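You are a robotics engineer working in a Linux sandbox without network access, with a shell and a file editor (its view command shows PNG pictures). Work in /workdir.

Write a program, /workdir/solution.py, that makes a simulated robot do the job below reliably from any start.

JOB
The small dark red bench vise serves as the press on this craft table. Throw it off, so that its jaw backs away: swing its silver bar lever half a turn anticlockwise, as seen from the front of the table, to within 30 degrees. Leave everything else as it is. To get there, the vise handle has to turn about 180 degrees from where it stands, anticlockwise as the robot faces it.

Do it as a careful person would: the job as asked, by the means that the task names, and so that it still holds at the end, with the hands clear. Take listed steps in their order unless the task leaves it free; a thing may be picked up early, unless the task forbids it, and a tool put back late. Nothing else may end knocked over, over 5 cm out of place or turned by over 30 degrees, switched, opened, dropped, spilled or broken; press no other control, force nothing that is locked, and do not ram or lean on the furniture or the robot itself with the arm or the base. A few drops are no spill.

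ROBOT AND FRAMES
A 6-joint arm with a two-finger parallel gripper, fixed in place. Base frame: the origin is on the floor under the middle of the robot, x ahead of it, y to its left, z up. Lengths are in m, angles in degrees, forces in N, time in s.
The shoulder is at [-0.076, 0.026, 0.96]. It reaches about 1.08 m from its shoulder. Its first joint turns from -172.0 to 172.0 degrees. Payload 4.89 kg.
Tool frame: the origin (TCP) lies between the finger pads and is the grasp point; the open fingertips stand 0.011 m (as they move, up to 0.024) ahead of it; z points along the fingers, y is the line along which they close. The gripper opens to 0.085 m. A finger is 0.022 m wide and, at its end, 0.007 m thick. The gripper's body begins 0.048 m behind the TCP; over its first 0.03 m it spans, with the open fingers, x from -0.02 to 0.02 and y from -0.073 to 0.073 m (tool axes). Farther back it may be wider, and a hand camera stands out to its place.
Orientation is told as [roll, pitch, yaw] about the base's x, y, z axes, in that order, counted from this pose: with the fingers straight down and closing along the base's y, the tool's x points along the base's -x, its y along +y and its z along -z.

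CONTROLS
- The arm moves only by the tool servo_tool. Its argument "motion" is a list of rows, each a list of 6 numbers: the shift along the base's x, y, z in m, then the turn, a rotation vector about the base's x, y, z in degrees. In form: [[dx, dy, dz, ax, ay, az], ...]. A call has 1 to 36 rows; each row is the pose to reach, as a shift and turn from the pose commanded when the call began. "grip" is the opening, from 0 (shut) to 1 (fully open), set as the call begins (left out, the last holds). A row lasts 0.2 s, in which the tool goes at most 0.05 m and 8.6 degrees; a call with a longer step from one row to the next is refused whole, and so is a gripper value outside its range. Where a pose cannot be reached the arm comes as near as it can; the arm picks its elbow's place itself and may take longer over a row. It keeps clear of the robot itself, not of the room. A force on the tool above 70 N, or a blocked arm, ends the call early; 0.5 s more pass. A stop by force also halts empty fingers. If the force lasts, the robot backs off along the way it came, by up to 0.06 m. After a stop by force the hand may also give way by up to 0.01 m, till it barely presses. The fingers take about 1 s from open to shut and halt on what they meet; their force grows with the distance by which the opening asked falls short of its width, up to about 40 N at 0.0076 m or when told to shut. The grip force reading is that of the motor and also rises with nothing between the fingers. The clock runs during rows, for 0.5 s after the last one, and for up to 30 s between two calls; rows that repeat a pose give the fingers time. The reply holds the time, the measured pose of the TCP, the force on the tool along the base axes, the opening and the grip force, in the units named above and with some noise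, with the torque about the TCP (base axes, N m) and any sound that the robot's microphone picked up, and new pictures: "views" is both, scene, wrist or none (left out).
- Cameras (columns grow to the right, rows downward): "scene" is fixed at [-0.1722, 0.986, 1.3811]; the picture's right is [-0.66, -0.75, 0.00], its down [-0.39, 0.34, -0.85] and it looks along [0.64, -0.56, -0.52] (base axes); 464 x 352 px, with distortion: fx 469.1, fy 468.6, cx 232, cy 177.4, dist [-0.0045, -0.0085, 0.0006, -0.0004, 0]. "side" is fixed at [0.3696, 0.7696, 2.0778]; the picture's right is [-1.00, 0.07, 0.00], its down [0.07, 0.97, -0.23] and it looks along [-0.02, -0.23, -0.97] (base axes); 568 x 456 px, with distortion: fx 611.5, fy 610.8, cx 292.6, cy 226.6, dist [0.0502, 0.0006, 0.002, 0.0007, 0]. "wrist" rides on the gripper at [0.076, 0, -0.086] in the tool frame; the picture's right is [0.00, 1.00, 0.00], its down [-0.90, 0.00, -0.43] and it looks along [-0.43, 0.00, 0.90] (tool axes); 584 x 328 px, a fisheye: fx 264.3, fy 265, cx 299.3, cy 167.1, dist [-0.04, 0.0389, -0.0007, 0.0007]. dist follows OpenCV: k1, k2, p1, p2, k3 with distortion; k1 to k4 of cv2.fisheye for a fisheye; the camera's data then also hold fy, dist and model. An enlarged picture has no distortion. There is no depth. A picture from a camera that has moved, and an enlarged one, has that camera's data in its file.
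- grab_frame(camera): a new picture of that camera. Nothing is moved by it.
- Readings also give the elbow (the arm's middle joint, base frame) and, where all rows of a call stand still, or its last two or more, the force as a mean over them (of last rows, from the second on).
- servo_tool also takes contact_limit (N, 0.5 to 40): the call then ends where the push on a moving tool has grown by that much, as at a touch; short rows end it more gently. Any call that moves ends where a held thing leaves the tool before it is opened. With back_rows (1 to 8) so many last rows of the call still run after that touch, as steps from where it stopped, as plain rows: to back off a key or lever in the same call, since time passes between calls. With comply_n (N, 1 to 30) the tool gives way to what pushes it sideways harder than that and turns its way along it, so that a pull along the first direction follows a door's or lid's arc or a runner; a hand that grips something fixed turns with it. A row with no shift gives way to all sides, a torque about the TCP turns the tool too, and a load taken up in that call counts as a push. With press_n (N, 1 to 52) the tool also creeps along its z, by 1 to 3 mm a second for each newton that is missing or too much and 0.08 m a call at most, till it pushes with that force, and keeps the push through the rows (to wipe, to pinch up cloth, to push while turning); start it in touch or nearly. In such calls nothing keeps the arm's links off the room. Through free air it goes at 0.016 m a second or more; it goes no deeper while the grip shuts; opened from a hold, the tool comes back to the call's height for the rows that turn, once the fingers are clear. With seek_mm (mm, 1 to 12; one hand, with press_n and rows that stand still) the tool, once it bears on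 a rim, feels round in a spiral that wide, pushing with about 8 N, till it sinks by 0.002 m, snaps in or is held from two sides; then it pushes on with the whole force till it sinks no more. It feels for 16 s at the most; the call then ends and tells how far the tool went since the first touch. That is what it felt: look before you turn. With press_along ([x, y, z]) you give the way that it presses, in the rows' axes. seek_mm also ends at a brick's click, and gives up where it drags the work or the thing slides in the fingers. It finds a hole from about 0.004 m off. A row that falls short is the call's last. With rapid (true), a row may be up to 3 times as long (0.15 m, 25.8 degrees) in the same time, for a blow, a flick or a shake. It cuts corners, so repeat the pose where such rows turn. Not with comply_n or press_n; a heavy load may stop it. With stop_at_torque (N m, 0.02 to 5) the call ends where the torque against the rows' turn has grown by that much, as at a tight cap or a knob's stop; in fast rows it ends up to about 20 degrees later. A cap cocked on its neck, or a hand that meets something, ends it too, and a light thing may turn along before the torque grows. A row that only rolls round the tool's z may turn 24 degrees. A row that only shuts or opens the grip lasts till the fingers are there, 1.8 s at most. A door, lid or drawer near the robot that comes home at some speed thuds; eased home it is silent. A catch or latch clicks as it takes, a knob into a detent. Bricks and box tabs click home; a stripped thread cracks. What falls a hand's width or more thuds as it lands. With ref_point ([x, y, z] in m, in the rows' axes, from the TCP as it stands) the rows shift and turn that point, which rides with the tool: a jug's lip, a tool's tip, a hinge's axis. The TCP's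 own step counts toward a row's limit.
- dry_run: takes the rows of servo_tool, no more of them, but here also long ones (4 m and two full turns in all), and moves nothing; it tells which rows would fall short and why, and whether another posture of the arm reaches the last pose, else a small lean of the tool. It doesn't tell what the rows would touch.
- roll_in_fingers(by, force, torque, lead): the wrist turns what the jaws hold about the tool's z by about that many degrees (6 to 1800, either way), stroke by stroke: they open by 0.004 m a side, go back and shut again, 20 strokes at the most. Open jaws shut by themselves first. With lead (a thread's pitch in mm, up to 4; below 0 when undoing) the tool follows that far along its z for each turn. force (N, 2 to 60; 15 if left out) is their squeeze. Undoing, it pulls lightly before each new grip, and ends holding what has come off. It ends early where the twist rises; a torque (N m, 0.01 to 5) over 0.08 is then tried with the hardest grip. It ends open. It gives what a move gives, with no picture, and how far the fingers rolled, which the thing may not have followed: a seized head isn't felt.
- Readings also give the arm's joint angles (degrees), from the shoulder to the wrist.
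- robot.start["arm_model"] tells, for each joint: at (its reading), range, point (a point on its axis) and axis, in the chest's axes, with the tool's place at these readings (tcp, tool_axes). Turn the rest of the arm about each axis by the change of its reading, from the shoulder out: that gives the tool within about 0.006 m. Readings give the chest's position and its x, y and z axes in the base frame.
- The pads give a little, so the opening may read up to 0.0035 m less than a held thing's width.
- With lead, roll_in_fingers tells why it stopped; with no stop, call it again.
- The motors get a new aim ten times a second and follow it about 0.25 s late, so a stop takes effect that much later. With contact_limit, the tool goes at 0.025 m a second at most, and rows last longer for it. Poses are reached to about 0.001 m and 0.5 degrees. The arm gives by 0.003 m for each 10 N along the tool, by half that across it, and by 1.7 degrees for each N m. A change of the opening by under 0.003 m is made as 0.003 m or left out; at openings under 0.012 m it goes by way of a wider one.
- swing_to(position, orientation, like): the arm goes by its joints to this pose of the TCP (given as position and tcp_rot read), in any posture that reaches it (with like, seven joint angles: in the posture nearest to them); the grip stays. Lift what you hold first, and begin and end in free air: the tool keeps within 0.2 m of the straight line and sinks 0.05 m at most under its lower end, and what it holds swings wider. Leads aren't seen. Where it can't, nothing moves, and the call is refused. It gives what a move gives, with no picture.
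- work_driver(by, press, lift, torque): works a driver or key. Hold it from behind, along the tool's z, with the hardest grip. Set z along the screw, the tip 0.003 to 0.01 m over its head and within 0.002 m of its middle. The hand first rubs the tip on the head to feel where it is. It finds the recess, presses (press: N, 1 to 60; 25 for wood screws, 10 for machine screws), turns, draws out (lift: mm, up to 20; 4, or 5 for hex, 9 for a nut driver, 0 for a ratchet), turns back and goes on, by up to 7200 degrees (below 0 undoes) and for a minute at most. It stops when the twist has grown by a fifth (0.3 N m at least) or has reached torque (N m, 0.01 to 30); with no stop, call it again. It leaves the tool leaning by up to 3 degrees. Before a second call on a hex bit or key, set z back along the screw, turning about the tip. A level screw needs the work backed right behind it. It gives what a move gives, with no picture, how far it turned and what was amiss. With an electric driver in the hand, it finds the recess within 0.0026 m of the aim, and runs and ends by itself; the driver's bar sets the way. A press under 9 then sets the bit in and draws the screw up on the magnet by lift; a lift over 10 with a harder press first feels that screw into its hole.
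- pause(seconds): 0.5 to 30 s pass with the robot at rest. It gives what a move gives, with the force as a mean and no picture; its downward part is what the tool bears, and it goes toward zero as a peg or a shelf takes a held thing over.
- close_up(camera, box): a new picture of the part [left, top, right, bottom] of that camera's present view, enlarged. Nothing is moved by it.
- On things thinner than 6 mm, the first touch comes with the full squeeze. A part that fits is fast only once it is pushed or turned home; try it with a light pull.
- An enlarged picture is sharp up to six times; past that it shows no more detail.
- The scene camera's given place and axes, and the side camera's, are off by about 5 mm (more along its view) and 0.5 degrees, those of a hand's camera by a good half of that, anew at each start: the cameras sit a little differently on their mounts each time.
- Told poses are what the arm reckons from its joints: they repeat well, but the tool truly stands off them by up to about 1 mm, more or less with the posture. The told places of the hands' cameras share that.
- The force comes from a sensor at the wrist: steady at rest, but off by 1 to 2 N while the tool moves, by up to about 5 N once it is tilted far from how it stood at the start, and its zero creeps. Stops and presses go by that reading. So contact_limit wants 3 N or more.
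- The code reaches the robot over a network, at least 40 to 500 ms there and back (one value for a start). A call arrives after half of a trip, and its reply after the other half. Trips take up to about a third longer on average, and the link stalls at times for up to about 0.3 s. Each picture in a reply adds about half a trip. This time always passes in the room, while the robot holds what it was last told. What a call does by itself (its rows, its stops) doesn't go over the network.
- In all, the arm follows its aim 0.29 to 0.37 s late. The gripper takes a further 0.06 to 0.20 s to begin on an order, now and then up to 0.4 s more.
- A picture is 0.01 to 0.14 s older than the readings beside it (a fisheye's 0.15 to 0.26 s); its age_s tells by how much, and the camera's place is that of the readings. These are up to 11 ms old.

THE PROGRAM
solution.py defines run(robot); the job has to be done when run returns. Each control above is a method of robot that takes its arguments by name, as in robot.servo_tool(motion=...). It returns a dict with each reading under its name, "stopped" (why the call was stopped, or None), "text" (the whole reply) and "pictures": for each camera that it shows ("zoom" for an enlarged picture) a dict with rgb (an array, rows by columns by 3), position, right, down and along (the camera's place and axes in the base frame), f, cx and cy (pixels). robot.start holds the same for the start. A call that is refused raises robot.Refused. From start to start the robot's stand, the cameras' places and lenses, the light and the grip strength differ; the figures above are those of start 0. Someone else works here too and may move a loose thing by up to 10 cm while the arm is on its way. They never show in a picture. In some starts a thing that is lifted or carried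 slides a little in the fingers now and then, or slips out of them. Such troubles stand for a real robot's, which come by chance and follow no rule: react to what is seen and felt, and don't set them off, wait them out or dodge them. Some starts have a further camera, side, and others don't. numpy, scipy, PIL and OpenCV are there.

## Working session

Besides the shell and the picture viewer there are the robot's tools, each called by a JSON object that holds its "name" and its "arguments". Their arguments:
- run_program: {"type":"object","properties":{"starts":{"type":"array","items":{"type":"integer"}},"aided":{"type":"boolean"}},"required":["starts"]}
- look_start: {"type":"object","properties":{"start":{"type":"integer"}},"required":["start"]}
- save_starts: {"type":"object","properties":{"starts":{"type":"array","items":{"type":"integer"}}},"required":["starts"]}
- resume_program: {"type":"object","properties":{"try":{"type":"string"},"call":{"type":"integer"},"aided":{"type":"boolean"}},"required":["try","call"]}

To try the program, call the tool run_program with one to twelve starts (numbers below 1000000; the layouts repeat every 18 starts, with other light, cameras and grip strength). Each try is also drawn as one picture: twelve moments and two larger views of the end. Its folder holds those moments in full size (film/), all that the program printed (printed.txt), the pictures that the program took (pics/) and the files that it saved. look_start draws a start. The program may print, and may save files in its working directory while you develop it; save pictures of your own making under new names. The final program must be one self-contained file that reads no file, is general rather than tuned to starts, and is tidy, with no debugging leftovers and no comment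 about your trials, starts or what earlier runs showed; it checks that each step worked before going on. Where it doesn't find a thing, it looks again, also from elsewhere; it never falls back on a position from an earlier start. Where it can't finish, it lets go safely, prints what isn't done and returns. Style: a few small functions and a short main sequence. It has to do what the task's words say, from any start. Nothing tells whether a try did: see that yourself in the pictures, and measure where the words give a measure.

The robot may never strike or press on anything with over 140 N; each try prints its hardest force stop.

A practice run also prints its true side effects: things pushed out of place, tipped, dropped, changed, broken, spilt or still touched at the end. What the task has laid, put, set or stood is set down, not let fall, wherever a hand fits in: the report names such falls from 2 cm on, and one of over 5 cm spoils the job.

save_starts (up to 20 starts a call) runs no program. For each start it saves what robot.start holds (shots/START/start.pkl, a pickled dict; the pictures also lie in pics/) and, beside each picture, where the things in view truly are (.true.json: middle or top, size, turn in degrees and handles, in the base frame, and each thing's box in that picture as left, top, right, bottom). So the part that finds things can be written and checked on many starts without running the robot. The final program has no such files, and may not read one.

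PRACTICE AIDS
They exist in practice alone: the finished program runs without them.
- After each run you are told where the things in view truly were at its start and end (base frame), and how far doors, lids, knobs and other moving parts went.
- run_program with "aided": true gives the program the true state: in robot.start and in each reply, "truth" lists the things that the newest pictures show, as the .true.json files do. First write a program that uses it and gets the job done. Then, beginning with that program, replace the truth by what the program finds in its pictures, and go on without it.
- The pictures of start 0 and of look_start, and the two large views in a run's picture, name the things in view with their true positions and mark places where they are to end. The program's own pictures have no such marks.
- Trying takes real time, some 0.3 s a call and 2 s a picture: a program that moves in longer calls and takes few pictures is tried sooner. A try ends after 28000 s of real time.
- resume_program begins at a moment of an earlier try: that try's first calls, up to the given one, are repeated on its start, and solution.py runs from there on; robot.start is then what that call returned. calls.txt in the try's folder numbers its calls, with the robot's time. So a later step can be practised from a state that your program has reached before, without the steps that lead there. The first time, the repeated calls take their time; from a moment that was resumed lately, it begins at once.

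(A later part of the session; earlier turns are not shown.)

```bash
cd /workdir; cp solution.py dev/aided.py; cat > solution.py <<'EOF'
"""Throw off the bench vise: swing its T-bar lever half a turn anticlockwise.

The red body shows where to look. The wrist camera then triangulates the bar's two black
end caps, and the shut fingertips push the bar round in strokes, with a look after each.

Bar angles are in degrees as seen from the front of the vise: 0 right, 90 up, 180 left.
"""
from collections import namedtuple
from itertools import combinations, product

import cv2
import numpy as np
from scipy import ndimage
from scipy.spatial.transform import Rotation

TURN = 180.0            # degrees anticlockwise
GOOD_ENOUGH = 8.0       # degrees; no further stroke is made within this
ALLOWED = 30.0          # degrees; the job's own tolerance

CAP_SPAN = 0.070        # between the middles of the bar's end caps
CAP_SIZE = 0.0105
BENCH_HEIGHT = 0.8      # rough height of things on a work table, only for aiming the camera

TIP_AHEAD = 0.024       # shut fingertips ahead of the TCP
TILT = 25.0             # the fingers point this far forward of straight down
PUSH_LIMIT = 15.0       # N
RUN_UP = 14.0           # degrees behind the bar at which the fingertips come and go
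CLEAR = 0.085           # fingertips above the hub between strokes
FAR, NEAR = 0.20, 0.13  # from the TCP to what the wrist camera looks at
VIEWS = [(0, 0), (20, 80), (-20, 80), (-20, -80), (20, -80)]    # sideways lean, roll

# Where the fingertips touch an arm of the bar from behind: (its angle, right, up) from the hub.
# SWEEP pushes with the side of the fingers over the top, PRESS with their end down the left.
SWEEP = np.array([(28, .052, .003), (45, .0455, .010), (60, .038, .017), (75, .029, .022),
                  (90, .0187, .025), (111, .004, .026), (125, -.004, .025), (145, -.015, .019)])
PRESS = np.array([(110, -.005, .041), (125, -.015, .0375), (150, -.028, .0263), (165, -.033, .0172),
                  (180, -.034, .007), (200, -.031, -.003), (218, -.029, -.012), (235, -.025, -.020)])

UP = np.array([0.0, 0.0, 1.0])
FINGERS_DOWN = np.diag([-1.0, 1.0, -1.0])

# axis points from the bar into the vise; mount is the wrist camera's offset in tool axes.
Lever = namedtuple("Lever", "hub axis right angle mount")


class Unfinished(Exception):
    """A step did not work."""


def unit(v):
    return v / np.linalg.norm(v, axis=-1, keepdims=True)


def level(v):
    return unit(v * [1.0, 1.0, 0.0])


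def bar_difference(a, b):
    """a - b for a bar that looks the same every half turn, in -90..90."""
    return (a - b + 90) % 180 - 90


def facing(direction, lean=0.0, roll=0.0):
    """Tool axes with the fingers pointing down and forward along a level direction."""
    heading = Rotation.from_euler("z", np.arctan2(direction[1], direction[0]))
    return (heading * Rotation.from_euler("XYZ", [lean, -TILT, roll], degrees=True)).as_matrix() @ FINGERS_DOWN


class Hand:
    """The robot's controls in terms of poses in the base frame."""

    def __init__(self, robot):
        self.robot = robot
        self.note(robot.start)

    def note(self, reply):
        self.position = np.array(reply["position"])
        self.axes = Rotation.from_euler("xyz", reply["tcp_rot"], degrees=True).as_matrix() @ FINGERS_DOWN
        self.opening = reply["opening"]
        self.stopped = reply["stopped"]

    def servo(self, rows, **options):
        for first in range(0, len(rows), 36):
            part = rows[first:first + 36]
            if first:
                done = rows[first - 1]
                part = part - done
            self.note(self.robot.servo_tool(motion=part.tolist(), **options))
            if self.stopped:
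                break

    def move(self, position, axes, **options):
        """Go straight to a pose and settle; tells whether it was reached."""
        shift = position - self.position
        turn = Rotation.from_matrix(axes @ self.axes.T).as_rotvec(degrees=True)
        steps = int(max(np.linalg.norm(shift) / 0.035, np.linalg.norm(turn) / 7)) + 1
        shares = np.minimum(np.arange(1, steps + 3) / steps, 1)
        self.servo(np.outer(shares, np.r_[shift, turn]), **options)
        return not self.stopped and np.linalg.norm(position - self.position) < 0.004

    def trace(self, points, **options):
        """Go through closely spaced points without turning; tells whether nothing stopped it."""
        self.servo(np.c_[np.array(points) - self.position, np.zeros((len(points), 3))], **options)
        return not self.stopped

    def look(self, target, axes, distance, **options):
        """An enlarged wrist picture with the fingers pointing at the target."""
        self.move(target - distance * axes[:, 2], axes, **options)
        if self.stopped:
            raise Unfinished(f"the hand met something on its way ({self.stopped})")
        picture = self.robot.close_up(camera="wrist", box=[170, 0, 430, 260])["pictures"]["zoom"]
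        return dict(picture, tool=self.axes)


def rays(picture, pixels):
    """Unit directions in the base frame through the given (column, row) pixels."""
    matrix = np.array([[picture["f"], 0, picture["cx"]],
                       [0, picture.get("fy", picture["f"]), picture["cy"]], [0, 0, 1]], float)
    undistort = cv2.fisheye.undistortPoints if picture.get("model") == "fisheye" else cv2.undistortPoints
    flat = undistort(np.array(pixels, float).reshape(-1, 1, 2), matrix,
                     np.array(picture.get("dist", np.zeros(4)), float)).reshape(-1, 2)
    return unit(flat @ np.array([picture["right"], picture["down"]]) + picture["along"])


def red_patches(picture):
    """Rough places of the sizeable red things in a picture, the largest first."""
    r, g, b = cv2.GaussianBlur(picture["rgb"].astype(np.float32), (0, 0), 1.0).transpose(2, 0, 1)
    red = ndimage.binary_opening((r > 1.55 * g + 3) & (np.abs(g - b) < 0.25 * (r - g)))
    labels, count = ndimage.label(ndimage.binary_dilation(red, iterations=3))
    patches = []
    for label in range(1, count + 1):
        rows, columns = np.nonzero(red & (labels == label))
        ray = rays(picture, [columns.mean(), rows.mean()])[0]
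        distance = (picture["position"][2] - BENCH_HEIGHT) / max(-ray[2], 1e-3)
        area = len(rows) * (distance / picture["f"]) ** 2
        place = picture["position"] + distance * ray
        if area > 3e-4 and 0.35 < np.linalg.norm(place[:2]) < 1.3:
            patches.append((area, place))
    return [place for _, place in sorted(patches, key=lambda patch: -patch[0])]


def brightness(picture):
    """Log of the red channel, in which the black caps stand out from wood and red paint alike."""
    return np.log(cv2.GaussianBlur(picture["rgb"][..., 0].astype(np.float32), (0, 0), 1.2) + 10)


def dark_spots(picture, target):
    """Rays to the dark spots that have the size of an end cap near the target."""
    size = picture["f"] * CAP_SIZE / np.linalg.norm(target - picture["position"])

    def disc(width):
        return cv2.getStructuringElement(cv2.MORPH_ELLIPSE, (int(width * size) | 1,) * 2)

    solid = cv2.morphologyEx(brightness(picture), cv2.MORPH_CLOSE, disc(0.4))
    depth = cv2.morphologyEx(solid, cv2.MORPH_BLACKHAT, disc(2.0))
    dark = (depth > 0.3) & (depth > 0.5 * cv2.dilate(depth, disc(1.5)))
    _, _, stats, middles = cv2.connectedComponentsWithStats(dark.astype(np.uint8))
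    spots = [middle for (_, _, width, height, area), middle in zip(stats[1:], middles[1:])
             if area > 0.3 * size ** 2 and max(width, height) < 1.9 * size]
    return rays(picture, spots) if spots else np.empty((0, 3))


def triangulate(sightings, mount_prior):
    """Points from their lists of (picture, ray), together with the camera's offset on its mount.

    mount_prior is how firmly that offset is held to zero. Also gives the worst ray's miss.
    """
    unknowns = 3 * len(sightings) + 3
    left, right = [mount_prior * np.eye(unknowns)[-3:]], [np.zeros(3)]
    for index, seen in enumerate(sightings):
        for picture, ray in seen:
            across = np.eye(3) - np.outer(ray, ray)
            block = np.zeros((3, unknowns))
            block[:, 3 * index:3 * index + 3] = across
            block[:, -3:] = -across @ picture["tool"]
            left.append(block)
            right.append(across @ picture["position"])
    left, right = np.vstack(left), np.concatenate(right)
    solution = np.linalg.lstsq(left, right, rcond=None)[0]
    miss = np.linalg.norm((left @ solution - right).reshape(-1, 3)[1:], axis=1).max()
    return solution[:-3].reshape(-1, 3), solution[-3:], miss


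def matched_spots(pictures, target):
    """Groups of (picture, ray) that meet in one dark spot near the target, from three views or more."""
    spots = [dark_spots(picture, target) for picture in pictures]
    groups = set()
    for i, j in combinations(range(len(pictures)), 2):
        for first, second in product(spots[i], spots[j]):
            (point,), _, miss = triangulate([[(pictures[i], first), (pictures[j], second)]], 10.0)
            if miss > 0.006 or np.linalg.norm(point - target) > 0.2:
                continue
            misses = [np.linalg.norm(np.cross(seen, point - picture["position"]), axis=1)
                      for picture, seen in zip(pictures, spots)]
            groups.add(tuple((k, m.argmin()) for k, m in enumerate(misses) if np.any(m < 0.012)))
    return [[(pictures[k], spots[k][n]) for k, n in group] for group in groups if len(group) >= 3]


def fit_lever(pictures, target):
    """The lever as two dark spots a bar's length apart in front of a red body, or None."""
    reds = [place for picture in pictures for place in red_patches(picture)[:1]]
    fits = []
    for pair in combinations(matched_spots(pictures, target), 2):
        caps, mount, miss = triangulate(pair, 0.2)
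        hub, bar = caps.mean(axis=0), caps[0] - caps[1]
        body = [place for place in reds if 0.05 < np.linalg.norm(place - hub) < 0.18]
        if not body or miss > 0.0025 or abs(np.linalg.norm(bar) - CAP_SPAN) > 0.004:
            continue
        inward, bar = level(np.mean(body, axis=0) - hub), unit(bar)
        if abs(inward @ bar) > 0.5:
            continue
        axis = level(inward - (inward @ bar) * bar)
        right = np.cross(axis, UP)
        angle = np.degrees(np.arctan2(bar @ UP, bar @ right))
        fits.append((len(pair[0]) + len(pair[1]), -miss, Lever(hub, axis, right, angle, mount)))
    return max(fits, key=lambda fit: fit[:2])[2] if fits else None


def survey(hand, target, direction, distance):
    pictures = [hand.look(target, facing(direction, *view), distance, grip=1) for view in VIEWS]
    return fit_lever(pictures, target)


def red_places(hand):
    """Places worth a closer look: from the fixed cameras, then from a sweep of the wrist camera."""
    for camera, picture in hand.robot.start["pictures"].items():
        if camera != "wrist":
            yield from red_patches(picture)[:1]
    bearing = np.arctan2(hand.position[1], hand.position[0])
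    for swing in np.radians([0, 40, 0, -40]):
        outward = np.array([np.cos(bearing + swing), np.sin(bearing + swing), 0])
        if hand.move(0.6 * outward + (BENCH_HEIGHT + 0.3) * UP, facing(outward), grip=1):
            yield from red_patches(hand.robot.grab_frame(camera="wrist")["pictures"]["wrist"])[:1]


def find_lever(hand):
    for place in red_places(hand):
        rough = survey(hand, place - 0.06 * level(place), level(place), FAR)
        lever = rough and survey(hand, rough.hub, rough.axis, NEAR)
        if lever:
            return lever
    raise Unfinished("the vise's lever was not found")


def bar_angle(picture, lever):
    """The angle (0..180) at which both ends of the bar are black in the picture, or None."""
    angles = np.arange(360)
    along = np.outer(np.cos(np.radians(angles)), lever.right) + np.outer(np.sin(np.radians(angles)), UP)
    seen = lever.hub + CAP_SPAN / 2 * along - picture["position"] - picture["tool"] @ lever.mount
    scale = picture["f"] / (seen @ picture["along"])
    ring = ndimage.map_coordinates(brightness(picture), [picture["cy"] + scale * (seen @ picture["down"]),
                                                         picture["cx"] + scale * (seen @ picture["right"])],
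                                   order=1, mode="nearest")
    lighter_end = np.maximum(ring[:180], ring[180:])
    depth = np.median(lighter_end) - lighter_end
    darkest = ndimage.gaussian_filter1d(depth, 5, mode="wrap").argmax()
    offsets = bar_difference(angles[:180], darkest)
    dark = depth > 0.5 * depth.max()
    if depth.max() < 0.4 or np.abs(offsets[dark]).max() > 25:
        return None
    return darkest + offsets[dark].mean()


def read_angle(hand, lever):
    for view in VIEWS:
        angle = bar_angle(hand.look(lever.hub, facing(lever.axis, *view), NEAR, grip=0), lever)
        if angle is not None:
            return angle
    raise Unfinished("the lever's angle can't be seen")


def push_bar(hand, lever, angle, wanted):
    """One stroke of up to `wanted` degrees (clockwise if negative); gives the turn it aimed for."""
    sense = np.sign(wanted)
    begin = (sense * angle - 42) % 180 + 42
    track = SWEEP if begin < 125 else PRESS
    end = min(begin + abs(wanted), track[-1, 0])
    axes = facing(lever.axis)

    def behind(arm):
        right, up = (np.interp(arm, track[:, 0], track[:, k]) for k in (1, 2))
        tip = lever.hub + sense * right * lever.right + up * UP + 0.003 * lever.axis
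        return tip - TIP_AHEAD * axes[:, 2]

    def above(point):
        return np.r_[point[:2], lever.hub[2] + CLEAR - TIP_AHEAD * axes[2, 2]]

    arms = np.linspace(begin - RUN_UP, end, 30)
    arc = np.array([behind(arm) for arm in arms])
    if not hand.move(above(arc[0]), axes, grip=0) or hand.opening > 0.004:
        raise Unfinished("the shut fingers did not get over the lever")
    if hand.trace(np.linspace(hand.position, arc[0], 12)[1:], contact_limit=PUSH_LIMIT):
        hand.trace(arc, contact_limit=PUSH_LIMIT)
        reached = arms[np.linalg.norm(arc - hand.position, axis=1).argmin()]
        hand.trace([behind(max(reached - back, arms[0])) for back in np.linspace(0, RUN_UP, 4)[1:]])
    else:
        reached = begin
    hand.move(above(hand.position), axes)
    return sense * max(reached - begin, 0)


def swing_lever(hand, lever):
    """Push and look in turns until the half turn is made; gives the turn as it was seen."""
    angle, turned, idle = read_angle(hand, lever), 0.0, 0
    if abs(bar_difference(angle, lever.angle)) > 15:
        raise Unfinished("the views of the lever don't agree")
    for _ in range(8):
        if abs(TURN - turned) < GOOD_ENOUGH or idle == 3:
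            break
        expected = push_bar(hand, lever, angle, TURN - turned)
        before, angle = angle, read_angle(hand, lever)
        step = expected / 2 + bar_difference(angle, before + expected / 2)
        turned += step
        idle = idle + 1 if abs(step) < 4 else 0
    return turned


def run(robot):
    hand = Hand(robot)
    try:
        lever = find_lever(hand)
        turned = swing_lever(hand, lever)
        if abs(TURN - turned) > ALLOWED:
            raise Unfinished(f"the lever turned {turned:.0f} of {TURN:.0f} degrees")
        print(f"Done: the lever turned {turned:.0f} degrees anticlockwise.")
    except (Unfinished, robot.Refused) as trouble:
        print(f"Not done, the vise is not thrown off: {trouble}.")
    hand.move(hand.position - 0.08 * hand.axes[:, 2], hand.axes)
EOF
cat > dev/off.py <<'EOF'
import sys,pickle,glob,time,numpy as np,cv2
sys.path.insert(0,'.'); import solution as S
np.set_printoptions(precision=1,suppress=True)
ims=[]
for f in sorted(glob.glob('runs/007_*/log.pkl')):
    L=pickle.load(open(f,'rb'))
    for tag in ('far','near'):
        E=[e for e in L if e['tag']==tag]
        pics=[dict(e['pic'],tool=e['pose'][1]) for e in E]
        t=time.time(); lv=S.fit_lever(pics,E[0]['aim'])
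        print(f,tag,[len(S.dark_spots(p,E[0]['aim'])) for p in pics],[len(S.red_patches(p)) for p in pics],None if lv is None else ((lv.hub-E[0]['hub'])*1e3,np.degrees(np.arctan2(lv.axis[1],lv.axis[0])).round(1),lv.angle.round(1),lv.mount*1e3),round(time.time()-t,2))
        for p in pics[:2]:
            im=p['rgb'][...,::-1].copy()
            for r in S.dark_spots(p,E[0]['aim']):
                cv2.circle(im,(int(p['cx']+p['f']*(r@p['right'])/(r@p['along'])),int(p['cy']+p['f']*(r@p['down'])/(r@p['along']))),14,(0,255,0),2)
            ims.append(cv2.resize(im,(330,330),interpolation=cv2.INTER_AREA))
    if lv:
        print([(S.bar_angle(dict(e['pic'],tool=e['pose'][1]),lv),e['now']) for e in L if e['tag']=='angle'])
cv2.imwrite('dev/b.png',np.vstack([np.hstack(ims[i:i+4]) for i in range(0,len(ims),4)]))
EOF
python3 dev/off.py | sed 's/np.float64//g;s/array//g'
```

```text
runs/007_start0/log.pkl far [14, 20, 16, 12] [2, 1, 2, 2] (([-0.7,  2.6,  0.2]), (45.2), (-0.6), ([-1.5,  1.2, -0.3])) 0.62
runs/007_start0/log.pkl near [12, 18, 14, 16] [2, 2, 2, 2] (([ 3.5, 12.2, 16.8]), (61.8), (-153.8), ([-2.6,  0.9, -0. ])) 0.96
[(None, [0.0]), ((112.0), [-54.6]), (None, [-143.9]), (None, [-179.7])]
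runs/007_start16/log.pkl far [15, 17, 15, 8] [2, 1, 2, 2] (([1.2, 0.8, 1.2]), (43.8), (-178.7), ([-3.1, -1. , -0.8])) 0.62
runs/007_start16/log.pkl near [13, 11, 14, 20] [2, 2, 1, 2] (([0.7, 0.5, 0.5]), (45.6), (-0.8), ([-2.5, -1.3, -0.6])) 1.12
[((0.0), [0.0]), ((52.0), [-51.9]), ((144.5), [-145.8]), ((5.0), [-182.6])]
runs/007_start4/log.pkl far [12, 15, 18, 15] [1, 2, 2, 2] (([0.3, 1.3, 0.2]), (45.3), (179.0), ([-1.1, -3. , -0.1])) 0.55
runs/007_start4/log.pkl near [13, 21, 13, 17] [1, 2, 2, 1] (([-0.6,  0.3,  1.9]), (44.9), (-0.2), ([-1.1, -2.7, -0.3])) 1.12
[((1.5), [0.0]), ((54.5), [-54.2]), ((145.0), [-147.8]), ((4.5), [-179.9])]
runs/007_start5/log.pkl far [19, 19, 18, 15] [2, 1, 2, 2] (([0.2, 0.2, 0. ]), (45.4), (179.0), ([-1.8, -0.7, -0.3])) 0.75
runs/007_start5/log.pkl near [10, 17, 13, 16] [2, 2, 2, 2] (([-0.2, -0.3,  0.9]), (45.1), (179.8), ([-1.6, -0.6, -0.6])) 0.8
[((1.0), [0.0]), ((55.5), [-55.1]), ((143.0), [-145.2]), ((3.5), [-180.0])]
```

View /workdir/dev/b.png

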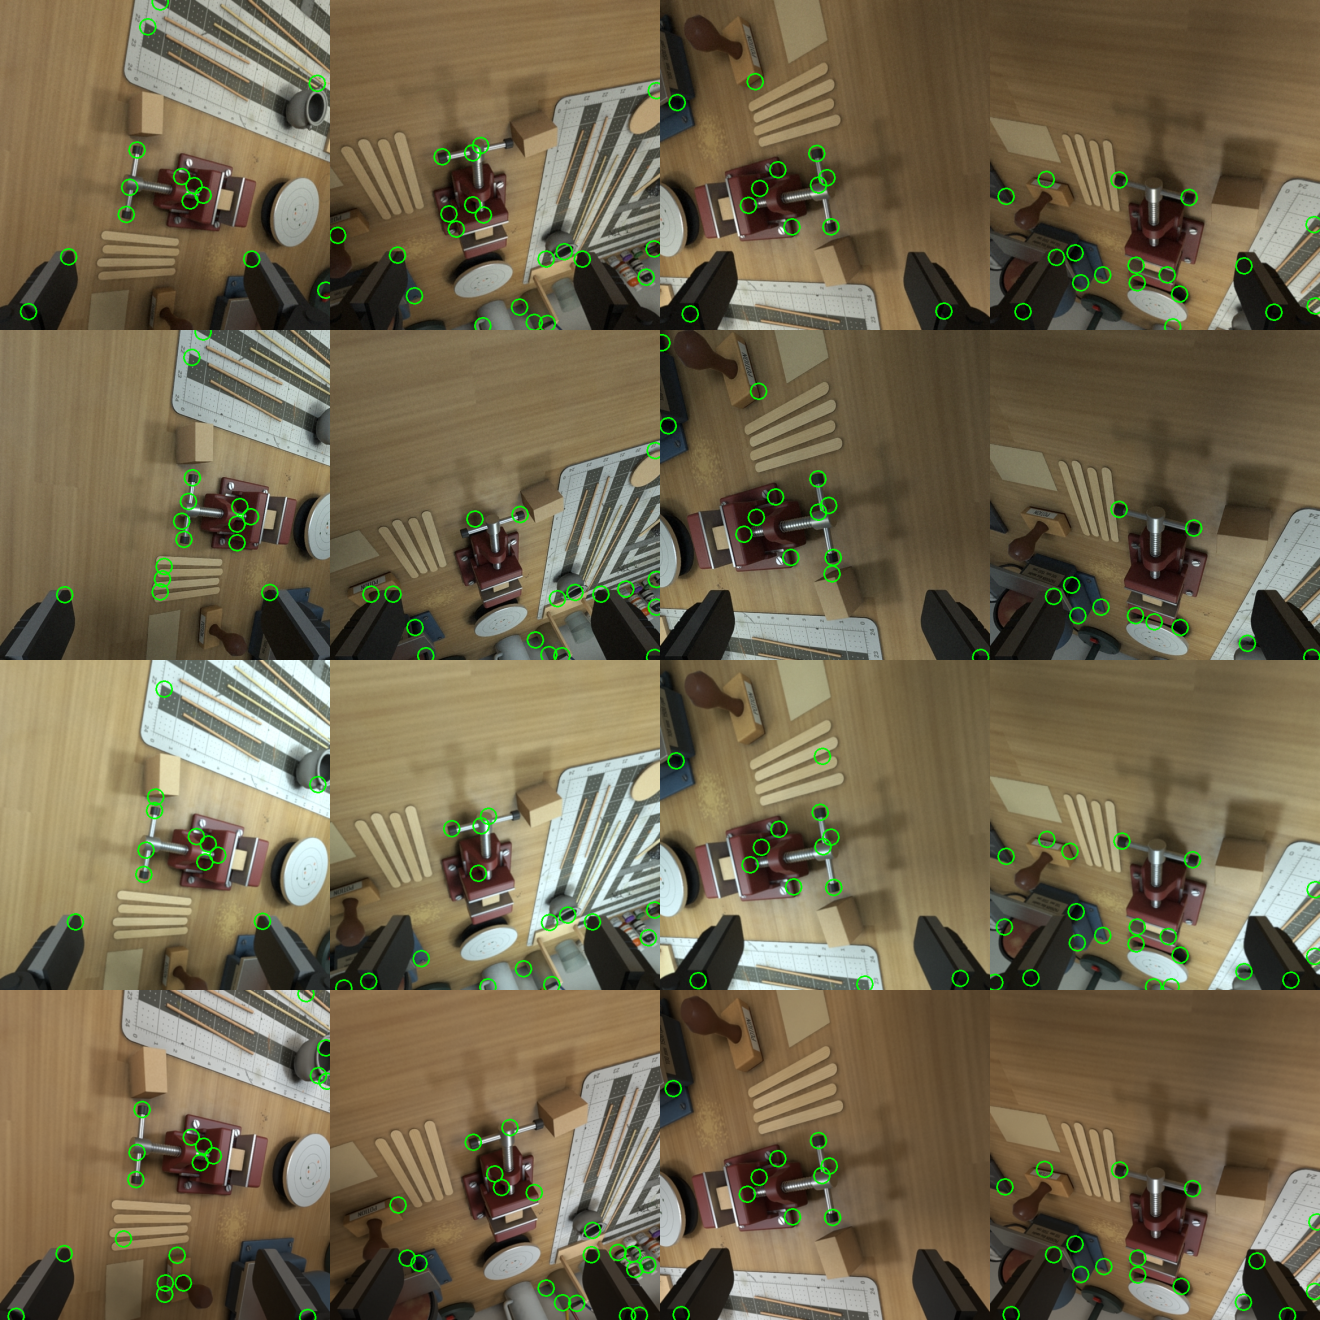

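```bash
cd /workdir; python3 - <<'EOF'
s=open('solution.py').read()
s=s.replace('''        picture = self.robot.close_up(camera="wrist", box=[170, 0, 430, 260])["pictures"]["zoom"]
        return dict(picture, tool=self.axes)
''','''        return self.robot.close_up(camera="wrist", box=[170, 0, 430, 260])["pictures"]["zoom"]


def camera_axes(picture):
    return np.column_stack([picture["right"], picture["down"], picture["along"]])
''')
s=s.replace('-across @ picture["tool"]','-across @ camera_axes(picture)')
s=s.replace('picture["tool"] @ lever.mount','camera_axes(picture) @ lever.mount')
s=s.replace("offset in tool axes","offset in its own axes")
open('solution.py','w').write(s)
open('dev/work.py','w').write(s)
s+='''

def run(robot):
    hand = Hand(robot)
    t=[x for x in robot.start['truth'] if x['name']=='vise handle'][0]
    a=unit(np.array(t['axis'])); hub=np.array(t['pivot'])-0.0523*a
    import pickle
    place=next(red_places(hand)); aim=place-0.06*level(place)
    far=[hand.look(aim, facing(level(place), *view), FAR, grip=1) for view in VIEWS]
    near=[hand.look(hub, facing(a, *view), NEAR, grip=1) for view in VIEWS]
    pickle.dump(dict(hub=hub,aim=aim,far=far,near=near),open('log.pkl','wb'))
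'''
open('solution.py','w').write(s)
EOF
```

```text
(no output)
```

{"name": "run_program", "arguments": {"starts": [0,4,6,13,14,16,103,2005], "aided": true}}

```text
start 0: the program ran to its end; ended at 38 s after 20 calls; force stops 0; side effects: none; picture: runs/008_start0/film.png
truly, at the start (base frame, m): vise handle middle [0.68, 0.637, 0.824], turned to 0.0 degrees (shut -1440.0, open 3720.0)
truly, at the end (base frame, m): vise handle middle [0.68, 0.637, 0.824], turned to 0.0 degrees (shut -1440.0, open 3720.0); craft stick middle [0.746, 0.605, 0.781], turned 43.0 degrees; wooden block middle [0.619, 0.682, 0.8], turned -35.0 degrees; craft stick middle [0.76, 0.596, 0.781], turned 44.0 degrees; vise jaw middle [0.732, 0.689, 0.824], slid to 0.0 (shut 0.031, open -0.012); craft stick middle [0.769, 0.582, 0.781], turned 46.0 degrees; craft stick middle [0.783, 0.573, 0.781], turned 47.0 degrees; wooden cube middle [0.75, 0.708, 0.822], turned -45.0 degrees; blank card tag middle [0.806, 0.502, 0.78], turned -42.0 degrees; rubber stamp middle [0.849, 0.566, 0.818], turned -40.0 degrees; short dowel middle [0.629, 0.802, 0.784], turned 41.0 degrees; short dowel middle [0.611, 0.812, 0.784], turned 44.0 degrees; short dowel middle [0.593, 0.822, 0.784], turned 47.0 degrees; sanding disc middle [0.966, 0.641, 0.86], turned to 0.0 degrees (shut 0.0, open 360.0); wooden disc middle [0.501, 0.826, 0.785], turned -45.0 degrees; ink pad middle [0.958, 0.449, 0.788], turned -45.0 degrees
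truly, parts that move: vise handle turns from -1440 (shut) to 3720 (open) degrees: 0 at the start, 0 to 0 on the way, 0 at the end; vise jaw slides from 31 (shut) to -12 (open) mm: 0 at the start, 0 to 0 on the way, 0 at the end; sanding disc turns from 0 (shut) to 360 (open) degrees: 0 at the start, 0 to 0 on the way, 0 at the end

start 4: the program ran to its end; ended at 41 s after 20 calls; force stops 0; side effects: none; picture: runs/008_start4/film.png
truly, at the start (base frame, m): vise handle middle [0.751, 0.708, 0.824], turned to 0.0 degrees (shut -1440.0, open 3720.0)
truly, at the end (base frame, m): vise handle middle [0.751, 0.708, 0.824], turned to 0.0 degrees (shut -1440.0, open 3720.0); craft stick middle [0.817, 0.675, 0.781], turned 43.0 degrees; wooden block middle [0.689, 0.753, 0.8], turned -35.0 degrees; craft stick middle [0.831, 0.667, 0.781], turned 44.0 degrees; vise jaw middle [0.803, 0.76, 0.824], slid to 0.0 (shut 0.031, open -0.012); craft stick middle [0.839, 0.653, 0.781], turned 46.0 degrees; craft stick middle [0.853, 0.644, 0.781], turned 47.0 degrees; wooden cube middle [0.821, 0.779, 0.822], turned -45.0 degrees; blank card tag middle [0.877, 0.573, 0.78], turned -42.0 degrees; rubber stamp middle [0.919, 0.636, 0.818], turned -40.0 degrees; short dowel middle [0.7, 0.873, 0.784], turned 41.0 degrees; short dowel middle [0.682, 0.882, 0.784], turned 44.0 degrees; short dowel middle [0.663, 0.892, 0.784], turned 47.0 degrees; sanding disc middle [1.037, 0.711, 0.86], turned to 0.0 degrees (shut 0.0, open 360.0); wooden disc middle [0.571, 0.897, 0.785], turned -45.0 degrees; ink pad middle [1.029, 0.52, 0.788], turned -45.0 degrees
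truly, parts that move: vise handle turns from -1440 (shut) to 3720 (open) degrees: 0 at the start, 0 to 0 on the way, 0 at the end; vise jaw slides from 31 (shut) to -12 (open) mm: 0 at the start, 0 to 0 on the way, 0 at the end; sanding disc turns from 0 (shut) to 360 (open) degrees: 0 at the start, 0 to 0 on the way, 0 at the end

start 6: the program ran to its end; ended at 38 s after 20 calls; force stops 0; side effects: none; picture: runs/008_start6/film.png
truly, at the start (base frame, m): vise handle middle [0.68, 0.637, 0.824], turned to 0.0 degrees (shut -1440.0, open 3720.0); wooden block middle [0.619, 0.682, 0.8], turned -35.0 degrees; wooden disc middle [0.501, 0.826, 0.785], turned -45.0 degrees
truly, at the end (base frame, m): vise handle middle [0.68, 0.637, 0.824], turned to 0.0 degrees (shut -1440.0, open 3720.0); craft stick middle [0.746, 0.605, 0.781], turned 43.0 degrees; wooden block middle [0.619, 0.682, 0.8], turned -35.0 degrees; vise jaw middle [0.732, 0.689, 0.824], slid to 0.0 (shut 0.031, open -0.012); craft stick middle [0.76, 0.596, 0.781], turned 44.0 degrees; craft stick middle [0.769, 0.582, 0.781], turned 46.0 degrees; craft stick middle [0.783, 0.573, 0.781], turned 47.0 degrees; wooden cube middle [0.75, 0.708, 0.822], turned -45.0 degrees; blank card tag middle [0.806, 0.502, 0.78], turned -42.0 degrees; rubber stamp middle [0.849, 0.566, 0.818], turned -40.0 degrees; short dowel middle [0.629, 0.802, 0.784], turned 41.0 degrees; short dowel middle [0.611, 0.812, 0.784], turned 44.0 degrees; short dowel middle [0.593, 0.822, 0.784], turned 47.0 degrees; sanding disc middle [0.966, 0.641, 0.86], turned to 0.0 degrees (shut 0.0, open 360.0); wooden disc middle [0.501, 0.826, 0.785], turned -45.0 degrees; ink pad middle [0.958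, 0.449, 0.788], turned -45.0 degrees
truly, parts that move: vise handle turns from -1440 (shut) to 3720 (open) degrees: 0 at the start, 0 to 0 on the way, 0 at the end; vise jaw slides from 31 (shut) to -12 (open) mm: 0 at the start, 0 to 0 on the way, 0 at the end; sanding disc turns from 0 (shut) to 360 (open) degrees: 0 at the start, 0 to 0 on the way, 0 at the end

start 13: the program ran to its end; ended at 40 s after 20 calls; force stops 0; side effects: none; picture: runs/008_start13/film.png
truly, at the start (base frame, m): vise handle middle [0.751, 0.708, 0.824], turned to 0.0 degrees (shut -1440.0, open 3720.0)
truly, at the end (base frame, m): vise handle middle [0.751, 0.708, 0.824], turned to 0.0 degrees (shut -1440.0, open 3720.0); craft stick middle [0.817, 0.675, 0.781], turned 43.0 degrees; wooden block middle [0.689, 0.753, 0.8], turned -35.0 degrees; vise jaw middle [0.803, 0.76, 0.824], slid to 0.0 (shut 0.031, open -0.012); craft stick middle [0.831, 0.667, 0.781], turned 44.0 degrees; craft stick middle [0.839, 0.653, 0.781], turned 46.0 degrees; craft stick middle [0.853, 0.644, 0.781], turned 47.0 degrees; wooden cube middle [0.821, 0.779, 0.822], turned -45.0 degrees; blank card tag middle [0.877, 0.573, 0.78], turned -42.0 degrees; rubber stamp middle [0.919, 0.636, 0.818], turned -40.0 degrees; short dowel middle [0.7, 0.873, 0.784], turned 41.0 degrees; short dowel middle [0.682, 0.882, 0.784], turned 44.0 degrees; short dowel middle [0.663, 0.892, 0.784], turned 47.0 degrees; sanding disc middle [1.037, 0.711, 0.86], turned to 0.0 degrees (shut 0.0, open 360.0); wooden disc middle [0.571, 0.897, 0.785], turned -45.0 degrees; ink pad middle [1.029, 0.52, 0.788], turned -45.0 degrees
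truly, parts that move: vise handle turns from -1440 (shut) to 3720 (open) degrees: 0 at the start, 0 to 0 on the way, 0 at the end; vise jaw slides from 31 (shut) to -12 (open) mm: 0 at the start, 0 to 0 on the way, 0 at the end; sanding disc turns from 0 (shut) to 360 (open) degrees: 0 at the start, 0 to 0 on the way, 0 at the end; turntable plate turns from 0 (shut) to 360 (open) degrees: -0 at the start, -0 to -0 on the way, -0 at the end

start 14: the program ran to its end; ended at 44 s after 20 calls; force stops 0; side effects: none; picture: runs/008_start14/film.png
truly, at the start (base frame, m): vise handle middle [0.751, 0.637, 0.824], turned to 0.0 degrees (shut -1440.0, open 3720.0)
truly, at the end (base frame, m): vise handle middle [0.751, 0.637, 0.824], turned to 0.0 degrees (shut -1440.0, open 3720.0); craft stick middle [0.817, 0.605, 0.781], turned 43.0 degrees; wooden block middle [0.689, 0.682, 0.8], turned -35.0 degrees; vise jaw middle [0.803, 0.689, 0.824], slid to 0.0 (shut 0.031, open -0.012); craft stick middle [0.831, 0.596, 0.781], turned 44.0 degrees; craft stick middle [0.839, 0.582, 0.781], turned 46.0 degrees; craft stick middle [0.853, 0.573, 0.781], turned 47.0 degrees; wooden cube middle [0.821, 0.708, 0.822], turned -45.0 degrees; blank card tag middle [0.877, 0.502, 0.78], turned -42.0 degrees; rubber stamp middle [0.919, 0.566, 0.818], turned -40.0 degrees; short dowel middle [0.7, 0.802, 0.784], turned 41.0 degrees; short dowel middle [0.682, 0.812, 0.784], turned 44.0 degrees; short dowel middle [0.663, 0.822, 0.784], turned 47.0 degrees; sanding disc middle [1.037, 0.641, 0.86], turned to 0.0 degrees (shut 0.0, open 360.0); wooden disc middle [0.571, 0.826, 0.785], turned -45.0 degrees; ink pad middle [1.029, 0.449, 0.788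], turned -45.0 degrees
truly, parts that move: vise handle turns from -1440 (shut) to 3720 (open) degrees: 0 at the start, 0 to 0 on the way, 0 at the end; vise jaw slides from 31 (shut) to -12 (open) mm: 0 at the start, 0 to 0 on the way, 0 at the end; sanding disc turns from 0 (shut) to 360 (open) degrees: 0 at the start, 0 to 0 on the way, 0 at the end

start 16: the program ran to its end; ended at 36 s after 20 calls; force stops 0; side effects: none; picture: runs/008_start16/film.png
truly, at the start (base frame, m): vise handle middle [0.75, 0.638, 0.824], turned to 0.0 degrees (shut -1440.0, open 3720.0); wooden block middle [0.689, 0.683, 0.8], turned -35.0 degrees; wooden disc middle [0.571, 0.826, 0.785], turned -45.0 degrees
truly, at the end (base frame, m): vise handle middle [0.75, 0.638, 0.824], turned to 0.0 degrees (shut -1440.0, open 3720.0); craft stick middle [0.816, 0.605, 0.781], turned 43.0 degrees; wooden block middle [0.689, 0.683, 0.8], turned -35.0 degrees; vise jaw middle [0.802, 0.69, 0.824], slid to 0.0 (shut 0.031, open -0.012); craft stick middle [0.831, 0.596, 0.781], turned 45.0 degrees; craft stick middle [0.839, 0.582, 0.781], turned 46.0 degrees; craft stick middle [0.853, 0.574, 0.781], turned 48.0 degrees; wooden cube middle [0.821, 0.708, 0.822], turned -45.0 degrees; blank card tag middle [0.877, 0.502, 0.78], turned -42.0 degrees; rubber stamp middle [0.919, 0.566, 0.818], turned -40.0 degrees; short dowel middle [0.7, 0.802, 0.784], turned 41.0 degrees; short dowel middle [0.681, 0.812, 0.784], turned 44.0 degrees; short dowel middle [0.663, 0.822, 0.784], turned 47.0 degrees; sanding disc middle [1.036, 0.641, 0.86], turned to 0.0 degrees (shut 0.0, open 360.0); wooden disc middle [0.571, 0.826, 0.785], turned -45.0 degrees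; ink pad middle [1.028, 0.449, 0.788], turned -45.0 degrees
truly, parts that move: vise handle turns from -1440 (shut) to 3720 (open) degrees: 0 at the start, 0 to 0 on the way, 0 at the end; vise jaw slides from 31 (shut) to -12 (open) mm: 0 at the start, 0 to 0 on the way, 0 at the end; sanding disc turns from 0 (shut) to 360 (open) degrees: 0 at the start, 0 to 0 on the way, 0 at the end; turntable plate turns from 0 (shut) to 360 (open) degrees: -0 at the start, -0 to -0 on the way, -0 at the end

start 103: the program ran to its end; ended at 38 s after 20 calls; force stops 0; side effects: none; picture: runs/008_start103/film.png
truly, at the start (base frame, m): vise handle middle [0.751, 0.708, 0.824], turned to 0.0 degrees (shut -1440.0, open 3720.0)
truly, at the end (base frame, m): vise handle middle [0.751, 0.708, 0.824], turned to 0.0 degrees (shut -1440.0, open 3720.0); craft stick middle [0.817, 0.675, 0.781], turned 43.0 degrees; wooden block middle [0.689, 0.753, 0.8], turned -35.0 degrees; craft stick middle [0.831, 0.667, 0.781], turned 44.0 degrees; vise jaw middle [0.803, 0.76, 0.824], slid to 0.0 (shut 0.031, open -0.012); craft stick middle [0.839, 0.653, 0.781], turned 46.0 degrees; craft stick middle [0.853, 0.644, 0.781], turned 47.0 degrees; wooden cube middle [0.821, 0.779, 0.822], turned -45.0 degrees; blank card tag middle [0.877, 0.573, 0.78], turned -42.0 degrees; rubber stamp middle [0.919, 0.636, 0.818], turned -40.0 degrees; short dowel middle [0.7, 0.873, 0.784], turned 41.0 degrees; short dowel middle [0.682, 0.882, 0.784], turned 44.0 degrees; short dowel middle [0.663, 0.892, 0.784], turned 47.0 degrees; sanding disc middle [1.037, 0.711, 0.86], turned to 0.0 degrees (shut 0.0, open 360.0); wooden disc middle [0.571, 0.897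, 0.785], turned -45.0 degrees; ink pad middle [1.029, 0.52, 0.788], turned -45.0 degrees
truly, parts that move: vise handle turns from -1440 (shut) to 3720 (open) degrees: 0 at the start, 0 to 0 on the way, 0 at the end; vise jaw slides from 31 (shut) to -12 (open) mm: 0 at the start, 0 to 0 on the way, 0 at the end; sanding disc turns from 0 (shut) to 360 (open) degrees: 0 at the start, 0 to 0 on the way, 0 at the end; turntable plate turns from 0 (shut) to 360 (open) degrees: -0 at the start, -0 to -0 on the way, -0 at the end

start 2005: the program ran to its end; ended at 35 s after 20 calls; force stops 0; side effects: none; picture: runs/008_start2005/film.png
truly, at the start (base frame, m): vise handle middle [0.75, 0.708, 0.824], turned to 0.0 degrees (shut -1440.0, open 3720.0)
truly, at the end (base frame, m): vise handle middle [0.75, 0.708, 0.824], turned to 0.0 degrees (shut -1440.0, open 3720.0); craft stick middle [0.816, 0.676, 0.781], turned 43.0 degrees; wooden block middle [0.689, 0.753, 0.8], turned -35.0 degrees; vise jaw middle [0.802, 0.76, 0.824], slid to 0.0 (shut 0.031, open -0.012); craft stick middle [0.831, 0.667, 0.781], turned 45.0 degrees; craft stick middle [0.839, 0.653, 0.781], turned 46.0 degrees; craft stick middle [0.853, 0.645, 0.781], turned 48.0 degrees; wooden cube middle [0.821, 0.779, 0.822], turned -45.0 degrees; blank card tag middle [0.877, 0.573, 0.78], turned -42.0 degrees; rubber stamp middle [0.919, 0.637, 0.818], turned -40.0 degrees; short dowel middle [0.7, 0.873, 0.784], turned 41.0 degrees; short dowel middle [0.681, 0.883, 0.784], turned 44.0 degrees; short dowel middle [0.663, 0.893, 0.784], turned 47.0 degrees; sanding disc middle [1.036, 0.712, 0.86], turned to 0.0 degrees (shut 0.0, open 360.0); wooden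 disc middle [0.571, 0.897, 0.785], turned -45.0 degrees; ink pad middle [1.028, 0.52, 0.788], turned -45.0 degrees
truly, parts that move: vise handle turns from -1440 (shut) to 3720 (open) degrees: 0 at the start, 0 to 0 on the way, 0 at the end; vise jaw slides from 31 (shut) to -12 (open) mm: 0 at the start, 0 to 0 on the way, 0 at the end; sanding disc turns from 0 (shut) to 360 (open) degrees: 0 at the start, 0 to 0 on the way, 0 at the end
```

```bash
cd /workdir; cp dev/work.py solution.py; cat > dev/col.py <<'EOF'
import sys,pickle,glob,time,numpy as np,cv2
sys.path.insert(0,'.'); import solution as S
np.set_printoptions(precision=2,suppress=True)
def proj(p,P):
    d=P-p['position']; return np.array([p['cx']+p['f']*(d@p['right'])/(d@p['along']),p['cy']+p['f']*(d@p['down'])/(d@p['along'])])
ims=[];right=np.array([.7071,-.7071,0])
for f in sorted(glob.glob('runs/008_*/log.pkl')):
    L=pickle.load(open(f,'rb')); T=[];F=[];row=[]
    for tag,aim in (('far',L['aim']),('near',L['hub'])):
        lv=S.fit_lever(L[tag],aim)
        print(f[5:-8],tag,None if lv is None else ((lv.hub-L['hub'])*1e3).round(1))
        for p in L[tag]:
            sm=cv2.GaussianBlur(p['rgb'].astype(np.float32),(0,0),2.5)+5; med=np.median(sm.reshape(-1,3),0)
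            for r in S.dark_spots(p,aim):
                u,v=proj(p,p['position']+r).round().astype(int); c=sm[v,u]
                e=min(np.linalg.norm(np.cross(r,L['hub']+s*.035*right-p['position'])) for s in (1,-1))
                near=np.linalg.norm(np.cross(r,L['hub']-p['position']))<0.09
                x=[np.log(c[0]/c[2])-np.log(med[0]/med[2]),np.log(c[0]/c[1])-np.log(med[0]/med[1]),c[0]/med[0]]
                if e<0.006: T.append(x)
                elif near: F.append(x)
            if tag=='near':
                u,v=proj(p,L['hub']).round().astype(int); row.append(cv2.resize(p['rgb'][v-100:v+100,u-100:u+100,::-1],(180,180)))
    T=np.array(T);F=np.array(F)
    print('  caps',len(T),T.min(0),T.max(0),'false',len(F),np.percentile(F,10,0),np.percentile(F,50,0))
    ims.append(np.vstack(row))
cv2.imwrite('dev/b.png',np.hstack(ims))
EOF
python3 dev/col.py
```

```text
008_start0 far [ 0.   2.5 -0.7]
008_start0 near [-0.3  1.3 -1. ]
  caps 17 [-0.55 -0.22  0.24] [-0.13 -0.04  0.5 ] false 62 [-0.31 -0.12  0.23] [0.15 0.15 0.47]
008_start103 far [-0.1  1.4 -0.4]
008_start103 near [-0.   1.7 -1.1]
  caps 18 [-0.53 -0.21  0.25] [-0.02 -0.02  0.47] false 57 [-0.18 -0.04  0.25] [0.23 0.18 0.46]
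008_start13 far [-0.2  1.1 -0.2]
008_start13 near [ 0.3  0.9 -1.1]
  caps 17 [-0.55 -0.22  0.26] [-0.14 -0.04  0.53] false 50 [-0.34 -0.09  0.21] [0.15 0.2  0.46]
008_start14 far [1.2 0.3 0.3]
008_start14 near [ 1.3 -0.2 -0.7]
  caps 17 [-0.57 -0.24  0.25] [-0.12 -0.03  0.48] false 50 [-0.28 -0.09  0.24] [0.1  0.07 0.47]
008_start16 far [1.6 1.1 0.7]
008_start16 near [ 1.3  0.7 -0.5]
  caps 17 [-0.57 -0.23  0.23] [-0.21 -0.08  0.45] false 56 [-0.17 -0.07  0.25] [0.11 0.06 0.47]
008_start2005 far [ 0.1 -2.4 -1.1]
008_start2005 near [ 0.3 -1.9 -1.1]
  caps 17 [-0.53 -0.21  0.26] [-0.14 -0.06  0.46] false 65 [-0.31 -0.13  0.27] [0.06 0.06 0.48]
008_start4 far [0.3 1.4 0.5]
008_start4 near [ 0.7  0.8 -0.2]
  caps 17 [-0.54 -0.21  0.24] [-0.14 -0.05  0.49] false 53 [-0.29 -0.1   0.24] [0.11 0.22 0.47]
008_start6 far [-0.3 -2.  -0.6]
008_start6 near [-0.3 -1.7 -0.8]
  caps 18 [-0.54 -0.21  0.26] [-0.15 -0.06  0.46] false 51 [-0.07 -0.01  0.25] [0.12 0.21 0.49]
```

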